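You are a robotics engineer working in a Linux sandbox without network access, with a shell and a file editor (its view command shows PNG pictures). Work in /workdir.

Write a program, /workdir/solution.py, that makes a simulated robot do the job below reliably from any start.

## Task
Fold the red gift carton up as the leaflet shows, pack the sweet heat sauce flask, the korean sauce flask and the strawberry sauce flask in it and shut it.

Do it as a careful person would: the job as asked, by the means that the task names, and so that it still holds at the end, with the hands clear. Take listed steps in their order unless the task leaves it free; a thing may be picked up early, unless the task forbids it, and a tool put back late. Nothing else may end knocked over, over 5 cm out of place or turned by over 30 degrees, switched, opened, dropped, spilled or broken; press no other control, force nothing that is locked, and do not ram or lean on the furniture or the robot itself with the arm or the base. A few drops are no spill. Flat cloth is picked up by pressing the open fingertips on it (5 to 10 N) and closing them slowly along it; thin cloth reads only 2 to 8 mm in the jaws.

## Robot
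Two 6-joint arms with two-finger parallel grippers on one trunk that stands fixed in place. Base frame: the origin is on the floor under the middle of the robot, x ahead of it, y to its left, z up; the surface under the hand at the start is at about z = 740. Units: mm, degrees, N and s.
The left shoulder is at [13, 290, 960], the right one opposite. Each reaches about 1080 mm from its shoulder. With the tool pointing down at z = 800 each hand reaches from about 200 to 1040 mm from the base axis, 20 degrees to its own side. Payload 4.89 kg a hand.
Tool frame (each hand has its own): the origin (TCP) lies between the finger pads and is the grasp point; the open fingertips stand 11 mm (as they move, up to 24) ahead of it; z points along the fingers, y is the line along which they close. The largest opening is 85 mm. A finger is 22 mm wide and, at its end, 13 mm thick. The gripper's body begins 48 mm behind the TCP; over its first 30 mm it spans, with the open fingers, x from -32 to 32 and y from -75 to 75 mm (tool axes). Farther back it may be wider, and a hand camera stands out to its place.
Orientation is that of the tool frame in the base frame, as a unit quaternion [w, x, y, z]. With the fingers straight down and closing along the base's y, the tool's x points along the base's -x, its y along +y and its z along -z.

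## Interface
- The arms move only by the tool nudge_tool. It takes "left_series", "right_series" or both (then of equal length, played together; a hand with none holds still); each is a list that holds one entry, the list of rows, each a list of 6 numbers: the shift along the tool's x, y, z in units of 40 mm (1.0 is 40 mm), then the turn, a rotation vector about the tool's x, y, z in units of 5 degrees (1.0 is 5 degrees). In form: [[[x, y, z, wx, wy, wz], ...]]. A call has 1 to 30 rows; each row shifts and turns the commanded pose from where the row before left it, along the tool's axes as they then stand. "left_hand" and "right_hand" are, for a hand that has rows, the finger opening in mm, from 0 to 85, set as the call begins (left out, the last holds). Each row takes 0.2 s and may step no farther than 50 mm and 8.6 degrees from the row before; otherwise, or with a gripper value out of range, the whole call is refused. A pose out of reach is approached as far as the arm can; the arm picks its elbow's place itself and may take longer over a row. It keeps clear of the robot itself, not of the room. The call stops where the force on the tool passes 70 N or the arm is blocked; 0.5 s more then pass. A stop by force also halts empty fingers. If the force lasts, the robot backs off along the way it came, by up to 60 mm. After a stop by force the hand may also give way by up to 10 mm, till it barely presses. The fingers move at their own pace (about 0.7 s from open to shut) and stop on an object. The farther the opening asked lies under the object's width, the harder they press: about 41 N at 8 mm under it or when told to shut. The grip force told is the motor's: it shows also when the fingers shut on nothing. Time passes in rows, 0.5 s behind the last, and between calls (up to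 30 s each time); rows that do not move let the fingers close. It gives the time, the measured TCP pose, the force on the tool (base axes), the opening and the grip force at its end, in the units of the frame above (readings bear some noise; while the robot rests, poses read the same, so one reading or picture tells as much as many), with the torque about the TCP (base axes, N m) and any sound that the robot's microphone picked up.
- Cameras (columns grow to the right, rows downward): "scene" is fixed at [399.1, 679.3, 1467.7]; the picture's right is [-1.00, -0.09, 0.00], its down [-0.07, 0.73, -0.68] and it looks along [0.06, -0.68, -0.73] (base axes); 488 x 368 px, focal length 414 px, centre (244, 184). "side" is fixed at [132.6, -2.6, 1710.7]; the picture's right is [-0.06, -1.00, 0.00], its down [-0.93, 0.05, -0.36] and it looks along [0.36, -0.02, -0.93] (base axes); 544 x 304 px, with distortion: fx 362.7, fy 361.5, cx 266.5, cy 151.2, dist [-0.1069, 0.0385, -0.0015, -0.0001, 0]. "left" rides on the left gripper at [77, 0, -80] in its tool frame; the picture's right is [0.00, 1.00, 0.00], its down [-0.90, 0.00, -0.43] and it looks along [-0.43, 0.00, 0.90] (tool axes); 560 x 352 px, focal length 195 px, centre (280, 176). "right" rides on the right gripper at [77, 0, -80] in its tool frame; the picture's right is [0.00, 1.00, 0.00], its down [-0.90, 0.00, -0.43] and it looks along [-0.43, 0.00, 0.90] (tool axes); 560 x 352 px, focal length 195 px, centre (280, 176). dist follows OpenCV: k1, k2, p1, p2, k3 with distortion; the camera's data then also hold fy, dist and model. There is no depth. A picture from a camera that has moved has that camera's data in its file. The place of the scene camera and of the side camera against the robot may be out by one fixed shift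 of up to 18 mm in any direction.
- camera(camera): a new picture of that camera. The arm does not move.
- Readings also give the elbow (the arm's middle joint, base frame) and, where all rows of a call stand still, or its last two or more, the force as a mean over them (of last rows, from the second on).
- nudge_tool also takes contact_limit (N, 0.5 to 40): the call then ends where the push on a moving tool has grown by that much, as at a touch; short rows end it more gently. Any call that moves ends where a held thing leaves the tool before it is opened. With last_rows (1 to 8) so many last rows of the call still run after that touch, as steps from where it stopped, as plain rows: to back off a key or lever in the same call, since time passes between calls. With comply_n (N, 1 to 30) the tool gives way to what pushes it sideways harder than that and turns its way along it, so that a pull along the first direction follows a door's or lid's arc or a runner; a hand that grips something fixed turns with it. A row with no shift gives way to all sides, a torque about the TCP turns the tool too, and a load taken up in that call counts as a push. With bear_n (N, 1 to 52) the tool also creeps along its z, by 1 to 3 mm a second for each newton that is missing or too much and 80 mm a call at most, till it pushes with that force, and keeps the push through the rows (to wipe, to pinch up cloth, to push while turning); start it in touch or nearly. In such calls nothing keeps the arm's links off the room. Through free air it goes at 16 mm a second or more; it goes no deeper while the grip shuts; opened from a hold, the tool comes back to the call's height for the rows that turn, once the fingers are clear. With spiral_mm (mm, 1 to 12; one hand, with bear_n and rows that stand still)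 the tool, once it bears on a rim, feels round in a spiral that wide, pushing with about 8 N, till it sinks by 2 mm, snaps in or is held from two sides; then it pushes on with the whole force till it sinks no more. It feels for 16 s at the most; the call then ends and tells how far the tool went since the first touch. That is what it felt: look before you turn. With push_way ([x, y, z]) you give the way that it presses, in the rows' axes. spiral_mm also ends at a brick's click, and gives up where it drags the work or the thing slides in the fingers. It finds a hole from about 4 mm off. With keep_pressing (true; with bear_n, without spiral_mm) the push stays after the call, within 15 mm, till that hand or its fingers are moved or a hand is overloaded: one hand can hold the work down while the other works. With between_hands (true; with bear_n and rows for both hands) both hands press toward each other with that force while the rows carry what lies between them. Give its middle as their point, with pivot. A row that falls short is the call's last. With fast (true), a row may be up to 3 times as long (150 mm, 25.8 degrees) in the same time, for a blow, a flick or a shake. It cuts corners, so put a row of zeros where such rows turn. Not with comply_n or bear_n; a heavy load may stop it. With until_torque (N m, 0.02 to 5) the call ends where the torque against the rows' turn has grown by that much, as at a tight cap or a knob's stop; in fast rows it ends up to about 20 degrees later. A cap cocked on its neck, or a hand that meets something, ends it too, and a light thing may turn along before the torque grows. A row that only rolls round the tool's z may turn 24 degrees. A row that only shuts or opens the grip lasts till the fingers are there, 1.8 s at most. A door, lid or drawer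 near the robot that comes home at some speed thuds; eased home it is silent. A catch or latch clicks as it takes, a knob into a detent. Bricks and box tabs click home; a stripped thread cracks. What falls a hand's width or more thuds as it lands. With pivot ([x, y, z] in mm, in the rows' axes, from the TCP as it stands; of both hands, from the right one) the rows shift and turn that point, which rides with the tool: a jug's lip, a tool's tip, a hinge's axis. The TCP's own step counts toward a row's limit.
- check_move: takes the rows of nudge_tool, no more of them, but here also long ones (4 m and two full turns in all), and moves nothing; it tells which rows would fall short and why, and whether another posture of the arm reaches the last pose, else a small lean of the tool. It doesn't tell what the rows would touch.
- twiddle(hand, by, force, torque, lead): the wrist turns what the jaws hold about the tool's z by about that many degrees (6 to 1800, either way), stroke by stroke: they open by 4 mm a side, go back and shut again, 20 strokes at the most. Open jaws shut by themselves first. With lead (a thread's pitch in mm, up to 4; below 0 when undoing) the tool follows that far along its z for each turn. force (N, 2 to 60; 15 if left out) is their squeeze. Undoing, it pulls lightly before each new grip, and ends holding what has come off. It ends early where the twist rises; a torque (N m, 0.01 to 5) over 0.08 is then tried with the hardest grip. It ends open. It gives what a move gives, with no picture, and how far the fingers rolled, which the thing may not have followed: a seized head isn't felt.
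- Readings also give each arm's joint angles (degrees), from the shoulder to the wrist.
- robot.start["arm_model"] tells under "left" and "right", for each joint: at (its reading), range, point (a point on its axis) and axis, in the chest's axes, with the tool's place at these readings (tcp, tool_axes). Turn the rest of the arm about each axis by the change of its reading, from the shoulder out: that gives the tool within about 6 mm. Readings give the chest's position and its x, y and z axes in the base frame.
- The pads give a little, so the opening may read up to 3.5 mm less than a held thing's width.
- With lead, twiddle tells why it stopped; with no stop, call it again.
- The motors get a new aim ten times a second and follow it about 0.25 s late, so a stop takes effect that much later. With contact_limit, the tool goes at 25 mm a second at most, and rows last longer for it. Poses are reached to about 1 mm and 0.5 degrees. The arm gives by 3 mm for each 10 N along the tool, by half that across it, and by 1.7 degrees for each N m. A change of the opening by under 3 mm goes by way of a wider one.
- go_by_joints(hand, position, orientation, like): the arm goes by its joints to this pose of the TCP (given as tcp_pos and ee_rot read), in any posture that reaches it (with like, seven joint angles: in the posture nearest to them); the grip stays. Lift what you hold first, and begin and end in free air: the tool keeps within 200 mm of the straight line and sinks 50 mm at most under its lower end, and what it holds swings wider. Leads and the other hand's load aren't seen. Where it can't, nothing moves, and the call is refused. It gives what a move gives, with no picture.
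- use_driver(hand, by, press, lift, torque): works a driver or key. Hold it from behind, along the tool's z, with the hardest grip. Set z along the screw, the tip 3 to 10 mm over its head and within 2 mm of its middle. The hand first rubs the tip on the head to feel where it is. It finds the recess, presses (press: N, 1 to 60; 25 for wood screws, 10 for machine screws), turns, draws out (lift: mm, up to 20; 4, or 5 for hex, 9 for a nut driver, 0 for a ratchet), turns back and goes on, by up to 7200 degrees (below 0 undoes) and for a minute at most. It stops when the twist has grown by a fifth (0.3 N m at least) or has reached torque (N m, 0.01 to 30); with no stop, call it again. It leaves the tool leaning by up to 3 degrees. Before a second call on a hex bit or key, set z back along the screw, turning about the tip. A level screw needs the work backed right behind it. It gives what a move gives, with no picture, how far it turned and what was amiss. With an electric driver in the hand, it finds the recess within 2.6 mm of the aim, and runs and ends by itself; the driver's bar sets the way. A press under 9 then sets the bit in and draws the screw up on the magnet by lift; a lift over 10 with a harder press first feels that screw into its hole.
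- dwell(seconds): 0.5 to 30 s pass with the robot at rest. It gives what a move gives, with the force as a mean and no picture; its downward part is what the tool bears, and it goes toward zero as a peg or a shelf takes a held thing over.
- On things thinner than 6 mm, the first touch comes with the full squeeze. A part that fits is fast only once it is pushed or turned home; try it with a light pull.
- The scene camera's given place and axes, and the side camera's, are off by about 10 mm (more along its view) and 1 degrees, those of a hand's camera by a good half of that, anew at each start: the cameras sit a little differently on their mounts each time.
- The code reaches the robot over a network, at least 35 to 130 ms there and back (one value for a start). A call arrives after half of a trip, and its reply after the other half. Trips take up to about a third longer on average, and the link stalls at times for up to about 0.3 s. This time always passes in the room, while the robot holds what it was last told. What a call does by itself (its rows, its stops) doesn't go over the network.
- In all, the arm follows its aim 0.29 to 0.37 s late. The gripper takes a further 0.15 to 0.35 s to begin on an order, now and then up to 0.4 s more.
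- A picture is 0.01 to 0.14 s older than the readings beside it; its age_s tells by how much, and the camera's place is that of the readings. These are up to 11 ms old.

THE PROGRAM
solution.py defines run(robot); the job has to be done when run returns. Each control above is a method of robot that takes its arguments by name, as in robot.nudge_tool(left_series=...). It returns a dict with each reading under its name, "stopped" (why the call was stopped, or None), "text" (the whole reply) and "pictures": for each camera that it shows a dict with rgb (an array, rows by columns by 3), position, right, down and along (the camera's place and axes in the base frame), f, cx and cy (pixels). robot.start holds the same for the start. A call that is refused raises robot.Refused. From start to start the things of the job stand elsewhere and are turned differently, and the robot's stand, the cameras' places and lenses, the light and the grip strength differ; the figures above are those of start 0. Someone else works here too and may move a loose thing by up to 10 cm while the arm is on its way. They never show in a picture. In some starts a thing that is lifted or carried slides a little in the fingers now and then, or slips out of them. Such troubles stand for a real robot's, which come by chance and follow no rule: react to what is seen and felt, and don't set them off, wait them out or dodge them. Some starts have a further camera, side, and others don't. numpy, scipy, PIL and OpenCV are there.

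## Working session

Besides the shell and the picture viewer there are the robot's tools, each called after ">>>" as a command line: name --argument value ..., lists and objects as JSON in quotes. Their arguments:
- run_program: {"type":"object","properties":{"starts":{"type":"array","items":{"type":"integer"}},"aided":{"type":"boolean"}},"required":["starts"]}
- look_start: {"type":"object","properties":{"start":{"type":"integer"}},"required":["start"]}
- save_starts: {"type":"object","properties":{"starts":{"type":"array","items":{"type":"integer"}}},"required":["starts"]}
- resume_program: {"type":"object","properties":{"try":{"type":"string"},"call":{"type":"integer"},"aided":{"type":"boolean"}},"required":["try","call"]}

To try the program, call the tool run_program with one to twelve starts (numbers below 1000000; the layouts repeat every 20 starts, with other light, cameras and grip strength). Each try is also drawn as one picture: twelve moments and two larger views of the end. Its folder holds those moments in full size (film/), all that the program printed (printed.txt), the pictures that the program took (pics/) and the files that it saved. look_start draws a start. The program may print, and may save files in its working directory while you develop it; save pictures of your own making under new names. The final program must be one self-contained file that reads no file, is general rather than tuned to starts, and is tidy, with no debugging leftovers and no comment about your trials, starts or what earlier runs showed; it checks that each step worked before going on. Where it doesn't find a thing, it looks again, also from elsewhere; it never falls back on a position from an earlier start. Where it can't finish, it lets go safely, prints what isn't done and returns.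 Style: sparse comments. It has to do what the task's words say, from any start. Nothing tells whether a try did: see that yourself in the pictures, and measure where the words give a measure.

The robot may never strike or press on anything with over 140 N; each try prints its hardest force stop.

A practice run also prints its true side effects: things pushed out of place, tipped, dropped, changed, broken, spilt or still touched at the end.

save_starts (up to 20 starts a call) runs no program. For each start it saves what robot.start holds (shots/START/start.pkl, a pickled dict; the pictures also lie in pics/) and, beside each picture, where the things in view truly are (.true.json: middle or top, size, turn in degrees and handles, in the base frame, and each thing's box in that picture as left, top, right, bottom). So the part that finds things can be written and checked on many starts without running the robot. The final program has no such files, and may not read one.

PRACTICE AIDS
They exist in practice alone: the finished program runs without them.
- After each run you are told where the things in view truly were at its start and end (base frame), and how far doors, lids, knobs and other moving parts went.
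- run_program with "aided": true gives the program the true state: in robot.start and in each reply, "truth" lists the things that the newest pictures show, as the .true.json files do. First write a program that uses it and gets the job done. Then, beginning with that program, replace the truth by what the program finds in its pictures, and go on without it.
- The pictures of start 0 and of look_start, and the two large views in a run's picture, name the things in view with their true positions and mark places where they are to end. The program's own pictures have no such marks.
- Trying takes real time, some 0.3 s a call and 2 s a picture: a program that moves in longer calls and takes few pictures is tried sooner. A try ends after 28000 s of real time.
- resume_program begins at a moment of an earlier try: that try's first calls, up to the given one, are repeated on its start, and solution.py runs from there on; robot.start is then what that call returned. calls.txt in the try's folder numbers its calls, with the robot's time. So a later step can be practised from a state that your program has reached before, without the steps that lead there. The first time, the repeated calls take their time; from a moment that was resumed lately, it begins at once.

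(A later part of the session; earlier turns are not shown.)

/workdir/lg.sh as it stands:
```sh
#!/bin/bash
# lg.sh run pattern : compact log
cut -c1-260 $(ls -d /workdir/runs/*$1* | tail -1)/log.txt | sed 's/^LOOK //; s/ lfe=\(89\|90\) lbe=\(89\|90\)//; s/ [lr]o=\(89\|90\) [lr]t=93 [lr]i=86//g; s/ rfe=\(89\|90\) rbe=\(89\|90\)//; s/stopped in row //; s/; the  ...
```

```bash
cd /workdir && ./lg.sh 047_start205 | sed -n '/^outer_wall:.* lo=.*ro=/,$p' | head -90
```

```text
outer_wall:947 p62 t392 0.96 [528.4 253. -87.2] moved 1 err [1. 1.4] -0.2 | fr=76 ba=74 li=-48 lfe=77 lbe=75 lo=35 li=25 rfe=72 rbe=75 ro=36 ri=26
 roll:962 approach r [228.6 2.1 74.9] F [0.4 0.6 0.5] g 23.9 other [-4. -5.6 41.3]
roll:962 p64 t394 0.90 [528.8 252.3 -87.1] moved 1 err [1.8 1.7] -0.1 | fr=76 ba=75 li=-48 lfe=77 lbe=75(78) lo=34 li=25 rfe=71(75) rbe=75 ro=35 ri=26
 roll:964 go r [232.7 -0.5 72.9] F [-0.4 0.1 0.2] g 66.0 other [-3.3 -4.9 40.5]
 roll:965 go r [208.5 0.6 73.7] F [-0.4 0.4 0.1] g 66.0 other [-2.8 -4.8 41.7]
 swing:921 go r [66.1 -0.3 68.7] F [0.5 -0. 1.2] g 66.0 other [-3.3 -4.8 40.4]
 roll:967 go r [63.5 0.1 60.1] F [-0.6 0.1 1.3] g 48.4 other [-2.1 -5.1 40.5]
 lift:649 go l [-30.4 -3.4 14.4] F [-0.2 0.8 0.8] g 0.1
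 seat:972 approach l [-84.8 43. 91.6] F [0. 0.7 0.6] g 29.9
seat:972 p66 t405 0.91 [528.5 252.9 -87.2] moved 1 err [1.2 1.4] -0.2 | fr=76 ba=75 li=-47 lfe=77 lbe=75 lo=36 li=22(26) rfe=90 rbe=91 ro=87 rt=11 ri=95(99)
 seat:973 go l [-84.2 32. 49.6] F [0.1 -0. -0.3] g 29.9
 seat:974 go l [-81.9 31.3 49.3] F [0.2 -0.8 0.4] g 2.8
 seat:975 go l [-81.2 15.2 41.5] F [-0.8 -1.2 4.7] g 2.8
 seat:977 go l [-81.3 21.5 46.3] F [-0.8 -0.7 -0.3] g 2.8
 seat:978 go l [-81.3 21.3 91.9] F [0.3 0.2 -0.3] g 26.0
seat:980 p68 t416 0.92 [525.9 252.5 -86.9] moved 3 err [0.6 0.9] 0.1 | fr=77 ba=83 li=-47 lfe=77 lbe=76 lo=36 li=19(26) rfe=90 rbe=91 ro=84 rt=10 ri=94(100)
 seat:972 approach l [-85.2 -40.5 91.2] F [-0.5 0.2 0.3] g 29.8
seat:972 p70 t417 0.85 [526.7 254.9 -86.8] moved 3 err [-1.8 1.8] 0.2 | fr=76 ba=85 li=-50 lfe=78 lbe=79 lo=35 li=21(26) rfe=90 rbe=91 ro=83 rt=10 ri=94(101)
 seat:973 go l [-85.6 -32. 49.7] F [-0. -0.3 0.1] g 29.8
 seat:974 go l [-80.8 -30.8 49.4] F [-0.3 -0.2 0.2] g 3.1
 seat:975 go l [-80.5 -16.4 42.1] F [-0.2 0. 0.2] g 3.1
 seat:977 go l [-80.4 -20. 45.9] F [-0.3 0. -0.4] g 3.1
 seat:978 go l [-80.1 -20. 91.4] F [0. -1.1 0.3] g 25.7
seat:980 p72 t427 0.91 [527.6 254.9 -87.5] moved 3 err [-0.9 1.6] 0.5 | fr=86 ba=85 li=-50 lfe=78 lbe=79 lo=35 li=22(26) rfe=90 rbe=91 ro=82 rt=10 ri=94(101)
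 inner_walls:1028 travel l [-29.5 -0.9 19.6] F [-0.6 -1.2 0.4] g 0.0
 inner_walls:1029 hold_down l [-30.2 -1.3 4.5] F [0.4 -0.7 -0.1] g 0.0
 inner_walls:1029 hold_down l [-30.2 -1.3 2.5] F [-3.1 -7. 30.4] g 0.0
 inner_walls:1029 hold_down l [-30.1 -1.2 2.5] F [-3.4 -8. 36. ] g 0.0
 tuck:985 go r [62.3 0. 37. ] F [0.2 0.2 0.3] g 48.4 other [-3.8 -8.2 35. ]
 tuck:987 go r [69. 0.9 33.3] F [-2.3 0.3 -0.2] g 36.1 other [-2.5 -6.8 36.3]
 tuck:987 go r [72.9 -0.1 34.6] F [-5.4 1.9 -0.4] g 25.2 other [-2.2 -7.2 36.7]
 STOP 2 (right hand): the held thing left the tool
 tuck:987 go l [-29.6 -0.3 2.4] F [-3.4 -7.3 31.7] g 0.0
 tuck:987 go l [-29.6 -0.2 2.4] F [-3.3 -8.8 37.4] g 0.0
 tuck:987 go r [77.2 -0.3 33.6] F [-3.8 -1.1 -0.8] g 17.4 other [-3.5 -7.7 37.4]
 STOP 4 (right hand): the held thing left the tool
 tuck:988 go l [-29.5 0.4 2.5] F [-1.4 -9.3 31.7] g 0.0
 tuck:988 go l [-29.5 0.6 2.4] F [-1.3 -10.5 37.6] g 0.0
 STOP 3 (right hand): the held thing left the tool
 tuck:988 go l [-30.3 1.4 2.4] F [-3.4 -8. 31.1] g 0.0
 tuck:988 go l [-30.2 1.6 2.4] F [-4.9 -11.4 38.1] g 0.0
 tuck:988 go r [78.4 20.5 26.1] F [-1.4 -2.1 2.6] g 17.0 other [-4.5 -10.6 38. ]
 bear:992 go r [78.3 20.8 13.6] F [-0.9 -1.7 13.2] g 17.9 other [-4.6 -9.4 36.8]
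 bear:992 go r [78.3 20.8 13.4] F [0.4 -1.9 19.8] g 17.9 other [-4.5 -8.9 36.6]
 bear:992 go r [78.8 21.2 13.2] F [5.1 -5.2 45. ] g 17.1 other [-4.6 -7. 35.2]
 bear:992 go r [80. 21.2 13.3] F [0.4 -2. 23.5] g 14.9 other [-4.2 -8. 36.2]
 bear:992 go r [79.4 21. 12.9] F [4.9 -3.7 42.6] g 14.7 other [-4.2 -6.7 35.1]
 latch:1004 go r [78.8 21.8 13.5] F [-2.4 11.6 16.7] g 17.9 other [-5.1 -8.2 37.2]
 bear:992 go r [78.8 21.4 13.2] F [1.8 7.8 26.9] g 17.9 other [-3.8 -7.1 36.1]
 bear:992 go r [79. 21. 12.7] F [5.4 5.2 45.7] g 17.2 other [-3.9 -6.3 35.1]
 bear:992 go r [79.6 20.9 12.9] F [2.3 6.7 30.7] g 15.6 other [-3.7 -6.5 36. ]
 STOP 7 (right hand): the held thing left the tool
 bear:992 go r [79.6 22. 12.9] F [5.8 3.2 30.7] g 14.1 other [-0.4 -1.2 6.7]
 bear:992 go l [-30.2 4.5 2.6] F [-4.3 -2.3 28.8] g 0.0 other [7.2 0.9 46.5]
 bear:992 go l [-30.1 4.5 2.5] F [-4.3 -4.3 36.9] g 0.0 other [6.7 1.4 46.9]
 bear:992 go r [79.3 21.6 12.4] F [7.2 1.4 48.1] g 14.4 other [-4.4 -4. 36.6]
 latch:1004 go r [79.7 21.9 13.1] F [-1.7 12.7 16.3] g 17.2 other [-2.7 -5.5 38.8]
 bear:992 go r [79.8 21.6 13.2] F [-1.7 10.9 14.8] g 17.2 other [-3.2 -5.5 38.5]
 bear:992 go r [80.1 21.3 12.7] F [4.8 5.8 45.7] g 13.7 other [-3.7 -4.2 37.3]
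 bear:992 go r [81.4 20.9 12.9] F [0.4 9.2 15.2] g 11.0 other [-3.2 -5.7 38.7]
 bear:992 go r [79.2 20.8 12.3] F [6. 4. 37.4] g 14.6 other [-3.6 -4.3 37.2]
 latch:1004 go r [80.1 20.6 12.6] F [-0. 13.2 21. ] g 17.4 other [-3.2 -5.9 39.5]
 bear:992 go r [79.7 20.2 12.4] F [1.2 12.2 33.2] g 17.4 other [-3.2 -4.8 38.2]
 bear:992 go r [80.3 20. 12. ] F [5.2 6.6 44.7] g 14.0 other [-3.1 -4.3 37.2]
 bear:992 go r [80.8 19.8 12.1] F [4.1 9.4 35.1] g 12.9 other [-3.1 -4.9 38. ]
 bear:992 go r [79.9 19.5 11.8] F [4. 7.5 46.9] g 13.9 other [-3.4 -4.1 37.4]
 latch:1004 go r [80.4 19.2 12.7] F [-4.6 16.1 18.8] g 17.1 other [-2.9 -6. 38.2]
FAILED the right tab does not click home
 let_go:1249 play l [-40.3 2.2 134.5] F [-0.6 0.7 -0.1] g 39.9 other [1.2 4.9 19.5]
 let_go:1249 play r [81.1 -5.3 142.7] F [0.6 -0.1 0. ] g 40.2
```

```bash
cd /workdir && ./lg.sh 047_start201 | grep "^wing\|^take\|^raise_l\|^back_w\|^seat\|^inner"; ./lg.sh 047_start211 | grep "^wing\|^take\|^raise_l\|^back_w\|^seat\|^inner"; ./lg.sh 047_start211 | tail -32
```

```text
back_wall:826 p20 t133 0.95 [430.1 270.2 -69.6] moved 2 err [-1.1 0.5] 0.4 | ba=91 li=-45 lbe=-42 rbe=-44
seat:972 p62 t414 0.91 [512.6 267.5 -88.6] moved 1 err [0.5 0.6] -0.6 | fr=76 ba=76 li=-54 lfe=77 lbe=77 lo=37 li=21(26) rfe=91 rbe=90 ro=89 rt=12(16) ri=95
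seat:980 p64 t425 0.93 [510.6 268.3 -87.9] moved 4 err [-0.4 -0.3] 0.1 | fr=76 ba=83 li=-54 lfe=76 lbe=79 lo=37 li=20(26) rfe=91 rbe=90 ro=85 rt=11 ri=95
seat:972 p66 t427 0.91 [512. 268.2 -87.5] moved 2 err [-0.2 1. ] 0.5 | fr=75 ba=85 li=-55 lfe=76 lbe=80 lo=36 li=22(26) ro=86 rt=13 ri=95
seat:980 p68 t437 0.96 [515. 268.1 -88.8] moved 6 err [-0. 1. 0.] 0.2 | fr=84 ba=84 li=-56 lfe=76 lbe=81 lo=36 li=20(26) ro=86 rt=13 ri=95
inner_walls:1037 p72 t560 0.96 [515.1 269.2 -88.9] moved 3 err [0.8 1.1] 0.1 tilt1 | fr=86 ba=85 li=-52
inner_walls:1040 p74 t570 0.93 [523.1 233.5 -88.2] moved 3 err [0.5 1.] -0.2 | fr=85 ba=84 li=-51
raise_lid:1128 p91 t668 0.84 [530.2 234.8 -88.6] moved 1 err [0.3 1.2] 0.4 | fr=85 ba=84 li=-50
wing:1171 p93 t715 0.73 [528.3 236.1 -89.4] moved 4 err [-0.1 -0.7] -0.4 | fr=86 ba=89 li=0(4) rw=81(89)
take_lid:1146 p95 t723 0.82 [528.3 236.1 -90.4] moved 4 err [-0.1 -0.7] -1.4 | fr=86 ba=89 li=1 rw=88
wing:1171 p97 t755 0.89 [530.3 236.2 -90.9] moved 3 err [0.8 2.3] -0.9 | fr=82 ba=90(86) li=0(4) lw=1(97) rw=89
wing:1171 p99 t783 0.89 [530.4 236. -90.9] moved 0 err [0.9 2.5] -0.9 | fr=82 ba=90(86) li=0(4) lw=1(101) rw=89
wing:1171 p101 t811 0.88 [530.1 235.8 -90.9] moved 1 err [1.2 2.1] -0.9 | fr=83 ba=90(86) li=0(4) lw=28(101) rw=90
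back_wall:826 p32 t177 0.96 [556.7 255.8 -85.4] moved 3 err [0.3 0.7] -0.4 | ba=91 li=-45 lbe=-41 rbe=-42
seat:972 p70 t443 0.94 [570.6 260.2 -86. ] moved 1 err [0.9 0.5] 0.0 | fr=76 ba=78 li=-51 lfe=76 lbe=76 lo=35 li=22(26) rfe=91 rbe=90 ro=89 rt=11 ri=95
seat:980 p72 t454 0.88 [570.1 259.3 -86.1] moved 1 err [-0.3 0.1] -0.1 | fr=76 ba=85 li=-52 lfe=76 lbe=77 lo=35 li=22(26) rfe=86 rbe=90 ro=88 rt=8 ri=94
seat:972 p74 t456 0.91 [570.3 260.1 -85.9] moved 1 err [-1.1 0.4] 0.1 | fr=76 ba=85 li=-52 lfe=76 lbe=79 lo=35 li=23 rfe=85(89) rbe=90 ro=88 rt=7(12) ri=94
seat:980 p76 t466 0.94 [572.3 260.6 -86.1] moved 2 err [-0.5 1.4] 0.9 | fr=85 ba=85 li=-53 lfe=76(80) lbe=80 lo=35 li=23 rfe=82(89) rbe=90 ro=87 rt=6(11) ri=93
inner_walls:1037 p80 t546 0.96 [577.5 263.4 -85.5] moved 4 err [0.7 1.5] 0.5 tilt1 | fr=87 ba=85 li=-50
inner_walls:1040 p82 t557 0.95 [523.6 235.5 -87.7] moved 2 err [-0.5 0.6] 0.3 | fr=88 ba=84 li=-49
raise_lid:1128 p99 t659 0.91 [531.2 236.3 -88.3] moved 2 err [-0.3 1.2] -0.3 | fr=87 ba=84 li=-49
wing:1171 p101 t705 0.88 [530. 238.3 -88.2] moved 2 err [-0.3 -1. ] -0.2 | fr=88 ba=88 rw=88
take_lid:1146 p103 t713 0.96 [531.8 237.9 -88.6] moved 3 err [0.1 0.8] -0.6 | fr=87 ba=89 rw=90
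wing:1171 p105 t745 0.92 [530.8 238.3 -88.9] moved 1 err [-0.3 0.8] 0.1 | fr=88 ba=90 lw=88(99) rw=88
 hold_rim:1185 approach l [-87.9 -14.9 92.5] F [0.3 -0.5 0.6] g 0.0 other [0.2 0.3 4.3]
hold_rim:1185 p107 t750 0.95 [529.7 238.9 -89.1] moved 1 err [-0.9 -0.3] -0.1 | fr=88 ba=88 lw=87(99) rw=88
 hold_rim:1186 hold_down l [-87.9 -13.9 73.1] F [-0. -0.1 0.1] g 0.0 other [-0.4 -0.3 4.1]
 hold_rim:1186 hold_down l [-87.4 -14. 70.9] F [-0.6 -1.8 15.4] g 0.0
 hold_rim:1186 hold_down l [-87.2 -14. 70.8] F [-0.5 -3.7 24.6] g 0.0
 flap:1194 go r [-0.9 52.8 196.7] F [0.2 0.2 -0.1] g 16.1 other [-0.8 -4.3 24.3]
 flap:1195 grip r [-0.1 51.9 197.5] F [0.1 -0.2 0.2] g 3.3 other [-0.3 -3.9 25.1]
 flap:1196 go r [-0. 77.7 162.4] F [1.7 0.4 4.2] g 3.0 other [0.1 -1.7 24.6]
 flap:1197 go r [0.5 17. 178.7] F [2.4 -0.3 3.2] g 3.2 other [-0. -2. 24.3]
 flap:1198 go r [-1. -48.3 203.9] F [-0.5 -0.4 -0.3] g 29.9 other [-0.9 -1.7 24.6]
flap:1200 p109 t768 0.94 [531.6 237.2 -88.7] moved 3 err [0.8 0.6] 0.3 | fr=87 ba=85 li=5 fl=59 lw=98 rw=87
 shut:1221 go r [190.3 -41.4 203.5] F [-0.2 -0.4 -0.4] g 0.0 other [-0.8 -1.9 24.8]
 hold_rim:1185 approach r [88.6 -13.8 92. ] F [-0.1 0.8 -0.9] g 0.0 other [-0.4 -0.9 24.3]
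hold_rim:1185 p111 t777 0.95 [531.6 237.9 -88.5] moved 1 err [0.1 0.6] 0.5 | fr=87 ba=85 li=6 fl=59 lw=98 rw=87
 hold_rim:1186 hold_down r [89.5 -14.7 73.1] F [-0.1 0. 0.1] g 0.0 other [-1.1 -1. 24. ]
 hold_rim:1186 hold_down r [87.8 -14.8 70.9] F [2.1 -0.3 10.9] g 0.0 other [-0.8 -0.8 23.9]
 hold_rim:1186 hold_down r [87.6 -14.6 70.8] F [5.7 -4.9 22.2] g 0.0 other [-1.1 -0.1 23.1]
 hold_rim:1186 hold_down r [87.5 -14.6 70.7] F [7. -3.2 24.4] g 0.0 other [-0.9 -0.4 23.1]
 hold_rim:1190 shift r [87.5 -14.6 70.7] F [4. -4.2 26.1] g 0.0 other [-0.9 -0.5 23. ]
 hold_rim:1190 shift r [87.6 -14.5 70.7] F [1.1 -2.7 24. ] g 0.0 other [-0.7 -0.1 23.5]
 lift:649 go l [-86.8 -15.3 84.1] F [-0.2 0.8 -1. ] g 0.0 other [0.7 -3.9 24.8]
 shut:1224 approach l [-8.3 58.8 209.6] F [0.4 -0.4 -0.8] g 56.8 other [0.7 -3.5 24.9]
shut:1224 p113 t789 0.94 [532.1 238.9 -88.9] moved 2 err [-0.9 1.1] 0.1 | fr=87 ba=85 li=6 fl=57 lfe=89 lbe=88 lw=98 rw=87
 shut:1225 go l [-9.5 -28.2 87.7] F [-0.8 1. 3.3] g 56.5 other [1.2 -1.7 23. ]
 shut:1228 go l [-9.3 -26.7 75.5] F [-0.5 0.7 5.9] g 57.3 other [1. -1.9 23.6]
 shut:1229 go l [-9.7 -27.9 101.5] F [0. 0. 0.1] g 56.6 other [1.9 -1.3 23.3]
 lift:649 go r [88.5 -14.8 81.6] F [0. 0.1 0.2] g 0.0
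 inspect:1235 travel l [-169.2 0.5 84.7] F [-0.4 0.1 -0.3] g 0.1
 inspect:1235 travel r [170.6 0.6 84.4] F [-0.2 -0.4 -0.4] g 0.0
inspect:1237 p115 t812 0.87 [531.5 237.7 -88.4] moved 2 err [1.3 0.5] 0.6 | fr=86 ba=88 li=90 fl=88 lfe=89 lbe=88 lw=89 rw=89
 inspect:1238 travel l [-235.4 -20.5 170.4] F [-0.4 0.3 0.2] g 0.1
 inspect:1238 travel r [235.7 -20.6 169.7] F [-0.6 0.2 0.3] g 0.0
```

```bash
cd /workdir && ls && cat b.sh && wc -l *.py
```

```text
b.sh
core.py
dev.py
dry.py
e1.py
e10.py
e11.py
e12.py
e2.py
e3.py
e4.py
e5.py
e6.py
e7.py
e8.py
e9.py
eyes.py
feas.py
final.py
flask.py
flask_v1.py
fo.py
ft.py
hands.py
job.py
job_old.py
kin.py
last.sh
lay.py
lg.sh
lib.py
lib0.py
lid.py
log.txt
logs.sh
m.py
mock.py
mont.py
old
ortho.py
pics
runs
shots
show.py
sn.py
solution.py
start0
t1.py
t2.py
t3.py
t4.py
t5.py
t6.py
t7.py
table.py
tr.py
tt.py
tt2.py
v
vt.py
vt2.py
cat core.py eyes.py flask.py table.py hands.py job.py lid.py > final.py
if [ "$1" = final ]; then cp final.py solution.py; else cat final.py dev.py > solution.py; [ "$1" = short ] && echo SHORT=1 >> solution.py; fi
wc -l solution.py
   154 core.py
    78 dev.py
    37 dry.py
    33 e1.py
    49 e10.py
    38 e11.py
    28 e12.py
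    27 e2.py
    33 e3.py
    31 e4.py
    27 e5.py
    20 e6.py
    50 e7.py
    27 e8.py
    62 e9.py
   225 eyes.py
    94 feas.py
  1265 final.py
    42 flask.py
    35 flask_v1.py
    21 fo.py
    26 ft.py
   195 hands.py
   354 job.py
    70 job_old.py
    35 kin.py
    24 lay.py
    95 lib.py
    13 lib0.py
   223 lid.py
    47 m.py
    82 mock.py
    14 mont.py
    32 ortho.py
    12 show.py
     8 sn.py
  1343 solution.py
    10 t1.py
    13 t2.py
    15 t3.py
    15 t4.py
     7 t5.py
    21 t6.py
    11 t7.py
    72 table.py
     6 tr.py
    28 tt.py
    12 tt2.py
    37 vt.py
    15 vt2.py
  5211 total
```

```bash
cd /workdir && cat core.py eyes.py
```

```text
import re
from collections import namedtuple
from contextlib import suppress
from functools import partial

import cv2
import numpy as np
from scipy.spatial.transform import Rotation as Rot

TABLE = 740.0
HAND = {-1: 'left', 1: 'right'}
L, R = -1, 1


def vec(*v):
    return np.array(v, float)


EX, EY, EZ = np.eye(3)
GIVE = vec(0.15, 0.15, 0.3)  # mm for each newton, along the tool's axes


def unit(v):
    v = np.asarray(v, float)
    return v / np.linalg.norm(v)


def turn(axis, deg):
    return Rot.from_rotvec(unit(axis) * np.radians(deg)).as_matrix()


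def cos(deg):
    return np.cos(np.radians(deg))


def sin(deg):
    return np.sin(np.radians(deg))


def tan(deg):
    return np.tan(np.radians(deg))


def tool(xdir, lean=(0, 0, 0)):
    """Tool axes, fingers down; lean is how far the body stands off the tips per unit of height."""
    z = -unit(EZ + np.asarray(lean, float))
    x = unit(xdir - z * (z @ xdir))
    return np.c_[x, np.cross(z, x), z]


def reach(gap):
    """How far the fingertips stand ahead of the TCP."""
    return np.sqrt(57.5 ** 2 - (gap / 2 - 5.7) ** 2) - 33.1


def steps(a, b, size):
    return np.linspace(a, b, 1 + max(1, int(np.ceil(abs(b - a) / size))))[1:]


def sweep(pose, size, *stations):
    """The poses from station to station, each station being pose's arguments."""
    pairs = zip(np.array(stations, float), np.array(stations[1:], float))
    return [pose(*(a + (b - a) * t)) for a, b in pairs for t in steps(0, 1, size / abs(b - a).max())]


class Failed(Exception):
    pass


class Arms:
    def __init__(self, robot):
        self.robot = robot
        self.now = dict(robot.start)
        self.gap = {s: 85.0 for s in HAND}
        self.pressing = {}
        self.clicks = 0

    def read(self, s, name):
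        return np.array(self.now[HAND[s] + '_' + name], float)

    def pose(self, s):
        w, x, y, z = self.read(s, 'ee_rot')
        return self.read(s, 'tcp_pos'), Rot.from_quat([x, y, z, w]).as_matrix()

    def force(self, s):
        return self.read(s, 'mean force' if HAND[s] + '_mean force' in self.now else 'force')

    def take(self, reply):
        self.now = {k: v for k, v in self.now.items() if 'mean force' not in k}
        self.now.update(reply)
        self.clicks += 'click' in reply['text']
        return reply

    def aim(self, s):
        """The pose that the arm is told to hold: the measured one, less what it gives under load."""
        p, M = self.pose(s)
        return p - M @ (M.T @ self.force(s) * GIVE), M

    @staticmethod
    def split(p0, M0, way, step, astep):
        out = []
        for p1, M1 in way:
            w = Rot.from_matrix(M0.T @ M1).as_rotvec()
            n = int(max(1, np.ceil(np.linalg.norm(p1 - p0) / step), np.ceil(np.degrees(np.linalg.norm(w)) / astep)))
            out += [(p0 + (p1 - p0) * i / n, M0 @ Rot.from_rotvec(w * i / n).as_matrix()) for i in range(1, n + 1)]
            p0, M0 = p1, M1
        return out

    @staticmethod
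    def rows(p0, M0, poses):
        out = []
        for p, M in poses:
            w = np.degrees(Rot.from_matrix(M0.T @ M).as_rotvec())
            out.append([float(v) for v in np.r_[M0.T @ (p - p0) / 40, w / 5]])
            p0, M0 = p, M
        return out

    def play(self, ways, gaps=None, step=42, astep=7.5, wait=0, still=0, loaded=False, **options):
        """Takes each hand of ways through its TCP poses, with rows at rest before (wait) and after (still)."""
        loaded = loaded or 'bear_n' in options
        at = {s: self.pose(s) if loaded else self.aim(s) for s in ways}
        poses = {s: [at[s]] * wait + self.split(*at[s], ways[s] or [at[s]], step, astep) for s in ways}
        n = max(map(len, poses.values())) + still
        poses = {s: (poses[s] + poses[s][-1:] * n)[:n] for s in ways}
        self.gap.update(gaps or {})
        done = calls = 0
        while done < n:
            self.keep_hold(ways)
            size = int(np.ceil((n - done) / np.ceil((n - done) / 24)))
            args = dict(options)
            for s in ways:
                origin = at[s] if loaded else self.aim(s)
                part = poses[s][done:done + size]
                args[HAND[s] + '_series'] = [self.rows(*origin, self.split(*origin, part[:1], 49, 8.5) + part[1:])]
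                at[s] = part[-1]
                if not calls and s in (gaps or {}):
                    args[HAND[s] + '_hand'] = float(gaps[s])
            series = [v[0] for k, v in args.items() if k.endswith('_series')]
            for rows in series:
                rows += [[0.0] * 6] * (max(map(len, series)) - len(rows))
            reply = self.take(self.robot.nudge_tool(**args))
            calls += 1
            if 'out of reach' in reply['text']:
                raise Failed('a hand cannot reach its place')
            stop = reply['stopped'] or ''
            if calls < 12 and ('left the tool' in stop or any('(%s hand)' % HAND[s] in stop for s in HAND if s not in ways)):
                row = re.search(r'row (\d+)', stop)
                done += min(size - 1, max(0, int(row.group(1)) - 2)) if row else 0
                at = {s: self.pose(s) for s in ways}
            elif stop:
                break
            else:
                done += size
        return reply


def arc(x, y, r, a, b):
    return [(x + r * cos(t), y + r * sin(t)) for t in np.linspace(a, b, 7)]


def whole(half):
    return half + [(-x, y) for x, y in half[::-1]]


def blank():
    """The flat carton's panels: name, parent, a point of the crease, the way the panel runs from it, outline."""
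    panels = [('floor', None, (0, 0), (0, 1), whole([(83.3, -51.5), (83.3, 51.5)])),
              ('front', 'floor', (0, -51.5), (0, -1), whole(arc(0, -122.5, 11, 90, 0) + [(80, -122.5), (80, -51.5)])),
              ('back', 'floor', (0, 51.5), (0, 1), whole([(80, 51.5), (80, 122.5)])),
              ('lid', 'back', (0, 122.5), (0, 1), whole([(72, 122.5), (72, 222.2)])),
              ('flap', 'lid', (0, 222.2), (0, 1), whole([(66.5, 222.2)] + arc(46.5, 267, 20, 0, 90)))]
    ear = [(80, 54), (127, 54), (127, 105), (101, 120.5), (80, 120.5)]
    wing = [(72, 124), (85, 128), (100, 137), (115, 149.5), (134, 168), (134, 193), (72, 215)]
    for s, side in HAND.items():
        for name, parent, x, outline in (
                ('front ear', 'front', 80, [(u, -v) for u, v in ear]), ('back ear', 'back', 80, ear), ('wing', 'lid', 72, wing),
                ('outer', 'floor', 83.3, [(83.3, -52.5), (154.1, -52.5), (154.1, 52.5), (83.3, 52.5)]),
                ('top', side + ' outer', 154.1, [(154.1, -49), (161.1, -49), (161.1, 49), (154.1, 49)]),
                ('inner', side + ' top', 161.1, [(161.1, -48.7), (229.5, -46), (229.5, 46), (161.1, 48.7)])):
            panels.append((side + ' ' + name, parent, (s * x, 0), (s, 0), [(s * u, v) for u, v in outline]))
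    return panels


class Shape:
    """The carton's state is x, y, yaw and then the angle of each crease."""

    def __init__(self):
        names, parents, points, ways, outlines = zip(*blank())
        self.index = {name: k + 2 for k, name in enumerate(names) if k}
        self.parents = [name and names.index(name) for name in parents]
        self.points = np.c_[points, np.full(len(names), 1.5)]
        self.hinges = np.cross(np.c_[ways, np.zeros(len(names))], EZ)
        self.carries = np.eye(len(names))
        rim = []
        for k, outline in enumerate(outlines):
            if k:
                self.carries[k] += self.carries[self.parents[k]]
            corners = np.c_[outline, np.full(len(outline), 1.5)]
            ahead = np.roll(corners, -1, 0)
            sense = np.sign(np.cross(corners, ahead)[:, 2].sum())
            for a, b in zip(corners, ahead):
                n = max(1, round(np.linalg.norm(b - a) / 5))
                rim += [np.r_[a + (b - a) * i / n, unit(b - a), sense * np.cross(unit(b - a), EZ), k, i] for i in range(n)]
        rim = np.array(rim)
        self.rim, self.along, self.out = rim[:, :3], rim[:, 3:6], rim[:, 6:9]
        self.panel, self.straight = rim[:, 9].astype(int), rim[:, 10] > 0

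    def fold(self, q):
        """Each panel's turn and shift from the flat blank to the base frame."""
        turns = Rot.from_rotvec(self.hinges * np.radians(q[2:, None])).as_matrix()
        A, b = [turn(EZ, q[2])], [vec(q[0], q[1], TABLE)]
        for k, j in list(enumerate(self.parents))[1:]:
            b.append(b[j] + A[j] @ (self.points[k] - turns[k] @ self.points[k]))
            A.append(A[j] @ turns[k])
        return np.array(A), np.array(b)

    def inside(self, q, inset=5):
        A, b = self.fold(q)
        return (each(A[self.panel], self.rim - self.out * inset) + b[self.panel])[self.straight]


def each(A, v):
    return np.einsum('nij,nj->ni', A, v)


def sample(image, uv):
    uv = (uv - 0.5).astype(np.float32)
    return cv2.remap(image, uv[..., 0], uv[..., 1], cv2.INTER_LINEAR, borderValue=0)


def morph(mask, how, size):
    return cv2.morphologyEx(mask.astype(np.uint8), how, np.ones((size, size), np.uint8)) > 0


class View:
    """A hand camera's picture. mount corrects the camera's given place and axes, wood is the table's hue in it."""

    def __init__(self, s, picture, mount, wood):
        self.s, self.picture, self.mount = s, picture, mount
        self.f, self.middle = picture['f'], vec(picture['cx'], picture['cy'])
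        self.rgb = cv2.GaussianBlur(picture['rgb'].astype(np.float32), (0, 0), 0.6)
        self.size = self.rgb.shape[1::-1]
        self.tint = tint = -np.diff(np.log(self.rgb + 6), axis=2) - np.float32(wood)
        self.red = morph(tint[..., 0] > 0.36, cv2.MORPH_OPEN, 2)
        self.wood = (abs(tint[..., 0] - 0.04) < 0.14) & (abs(tint[..., 1] - 0.03) < 0.13) & (self.rgb[..., 0] > 40)
        dark = (self.rgb[..., 0] < 48) & ~self.red
        self.open = morph(np.pad(~morph(dark, cv2.MORPH_OPEN, 6)[1:-1, 1:-1], 1), cv2.MORPH_ERODE, 11)
        self.contrast = self.rgb[..., 0] - self.rgb[..., 1] * np.exp(wood[0] + 0.1)

    def place(self):
        axes = np.array([self.picture[k] for k in ('right', 'down', 'along')], float)
        return self.picture['position'] + self.mount[:3] @ axes, Rot.from_rotvec(np.radians(-self.mount[3:])).as_matrix() @ axes

    def pixels(self, points):
        """Where points lie in the picture, and in the camera's own frame."""
        origin, axes = self.place()
        c = (points - origin) @ axes.T
        return self.middle + self.f * c[..., :2] / np.maximum(c[..., 2:], 1), c

    def lookup(self, image, points):
        uv, c = self.pixels(points)
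        u, v = np.moveaxis(np.floor(uv).astype(int), -1, 0)
        seen = (c[..., 2] > 10) & (u >= 0) & (u < self.size[0]) & (v >= 0) & (v < self.size[1])
        return image[v * seen, u * seen] * seen

    def cast(self, uv, height):
        origin, axes = self.place()
        rays = np.c_[(uv - self.middle) / self.f, np.ones(len(uv))] @ axes
        return origin + rays * (TABLE + height - origin[2]) / rays[:, 2:]


Fit = namedtuple('Fit', 'q doubt share score')


class Eyes:
    """Fits the folded carton's outline to the edges of the red in the hand cameras' pictures."""

    def __init__(self):
        self.shape = Shape()
        self.mounts = np.zeros((2, 6))
        self.wood = {s: vec(0.2, 0.24) for s in HAND}

    def view(self, s, picture):
        return View(s, picture, self.mounts[int(s > 0)], self.wood[s])

    def learn_wood(self, views, q):
        """Takes the table's hue in each camera from round the flat blank."""
        around = self.shape.inside(q, -25)
        for s in HAND:
            tints = [view.tint[tuple(view.pixels(around)[0][view.lookup(view.open & ~view.red, around)].astype(int).T[::-1])]
                     for view in views if view.s == s]
            if sum(map(len, tints)) > 20:
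                self.wood[s] = self.wood[s] + np.median(np.concatenate(tints), axis=0)
        return [self.view(view.s, view.picture) for view in views]

    def outline(self, view, A, b):
        """The carton's faces as the camera sees them: their rims' points and pixels, and the area that they cover."""
        shape = self.shape
        facing = np.sign(((view.place()[0] - b) * A[:, :, 2]).sum(1) - 1.5)
        P = each(A[shape.panel], shape.rim + np.outer(facing[shape.panel] * 1.5, EZ)) + b[shape.panel]
        uv, c = view.pixels(P)
        cover = np.zeros(view.size[::-1], np.uint8)
        for k in range(len(A)):
            corners = uv[(shape.panel == k) & (c[:, 2] > 12)]
            if len(corners) > 2:
                cv2.fillPoly(cover, [np.round((corners - 0.5) * 8).astype(np.int32)], 1, shift=3)
        return P, uv, c, cover

    def edges(self, view, q, span):
        """For points of the outline: how far the red's edge lies off, its slopes by state and mount, its spread."""
        shape = self.shape
        A, b = shape.fold(q)
        P, uv, c, cover = self.outline(view, A, b)
        along, out = (view.pixels(P + each(A[shape.panel], d) * 0.5)[0] - uv for d in (shape.along, shape.out))
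        n = along[:, ::-1] * (1, -1) / (np.linalg.norm(along, axis=1, keepdims=True) + 1e-9)
        n *= np.sign((n * out).sum(1, keepdims=True))
        scale = view.f / np.maximum(c[:, 2], 1)
        probes = uv[:, None] + n[:, None] * np.stack([scale * 0 + 2, scale + 3, 3 * scale + 4], 1)[..., None]
        use = shape.straight & (c[:, 2] > 25) & (abs(uv - view.middle) < view.middle - 4).all(1)
        use &= (sample(cover, probes) == 0).all(1) & (sample(cover, (uv - 3 * n)[None])[0] > 0)
        use &= sample(view.open.astype(np.uint8), uv[None])[0] > 0
        if not use.any():
            return np.zeros(0), np.zeros((0, len(q) + 6)), np.zeros(0)
        P, uv, c, n, scale, panel = P[use], uv[use], c[use], n[use], scale[use], shape.panel[use]

        far = int(min(60, span * scale.max() + 2))
        t = np.arange(-far - 4, far + 5)
        line = uv[:, None] + n[:, None] * t[:, None]
        red, level, clear = (sample(image.astype(np.float32), line) for image in (view.red, view.contrast, view.open))
        step = sum(red[:, 4 - i:len(t) - 4 - i] - red[:, 4 + i:len(t) - 4 + i] for i in (1, 2, 3, 4)) / 4
        step *= (clear[:, 4:-4] > 0.5) & (abs(t[4:-4]) <= span * scale[:, None] + 2)
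        best = np.argmax(step - 0.2 * abs(t[4:-4]) / far, 1)
        rows = np.arange(len(uv))[:, None]
        near = best[:, None] + np.arange(1, 8)
        drop = np.maximum(level[rows, near - 1] - level[rows, near + 1], 0) ** 2 + 1e-6
        off = np.where(step[rows[:, 0], best] > 0.6, (drop * t[near]).sum(1) / drop.sum(1), np.inf)

        by_camera = scale[:, None] * np.c_[n, -(n * c[:, :2]).sum(1) / c[:, 2]]
        by_place = by_camera @ view.place()[1]
        axes, points = each(A, shape.hinges), each(A, shape.points) + b
        axes[0] = EZ
        by_crease = (np.cross(axes, P[:, None] - points) * by_place[:, None]).sum(2) * shape.carries[panel]
        slopes = np.c_[by_place[:, :2], np.radians(by_crease), -by_camera, np.radians(np.cross(by_camera, c))]
        return off, slopes, np.hypot(0.6, 0.5 * scale)

    def fit(self, views, guess, doubt, calibrate=False):
        """The likeliest state near guess; with calibrate, the cameras' mounts are fitted along."""
        q, size = guess.copy(), len(guess)
        prior = np.r_[doubt, np.tile((6, 6, 6, 0.7, 0.7, 0.7), 2) if calibrate else np.full(12, 1e-4)] ** -2.0
        for span in (16, 11, 7, 4.5, 3, 2, 1.5, 1.5):
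            H, g = np.diag(prior), prior * np.r_[guess - q, -self.mounts.ravel() * calibrate]
            hits = total = 0
            for view in views:
                off, slopes, spread = self.edges(view, q, span)
                hits, total = hits + np.sum(abs(off) < 3.5 * spread), total + len(off)
                found = np.isfinite(off)
                off, slopes, spread = off[found], slopes[found], spread[found]
                w = 1 / (1 + (off / spread / span) ** 2) ** 2 / (2.5 * spread) ** 2
                part = np.r_[:size, size + 6 * (view.s > 0) + np.arange(6)]
                H[np.ix_(part, part)] += slopes.T @ (slopes * w[:, None])
                g[part] += slopes.T @ (w * off)
            change = np.linalg.solve(H, g)
            q += change[:size]
            self.mounts += change[size:].reshape(2, 6) * calibrate
        return Fit(q, np.sqrt(np.diag(np.linalg.inv(H)))[:size], hits / (total + 5), 2 * hits - total)

    def search(self, views, q, far, yaws, pitch):
        """The place within far of the state's own where most of the carton falls on red."""
        ticks = np.arange(-far, far + 1, pitch)
        shifts = np.stack(np.meshgrid(ticks, ticks, [0]), -1).reshape(-1, 1, 3)
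        best = -np.inf, q
        for yaw in yaws:
            turned = q + np.eye(len(q))[2] * yaw
            points = self.shape.inside(turned)[::7] + shifts
            score = sum(view.lookup(view.red * 1 - view.wood, points).sum(1) for view in views)
            if score.max() > best[0]:
                turned[:2] += shifts[score.argmax(), 0, :2]
                best = score.max(), turned
        return best[1]
```

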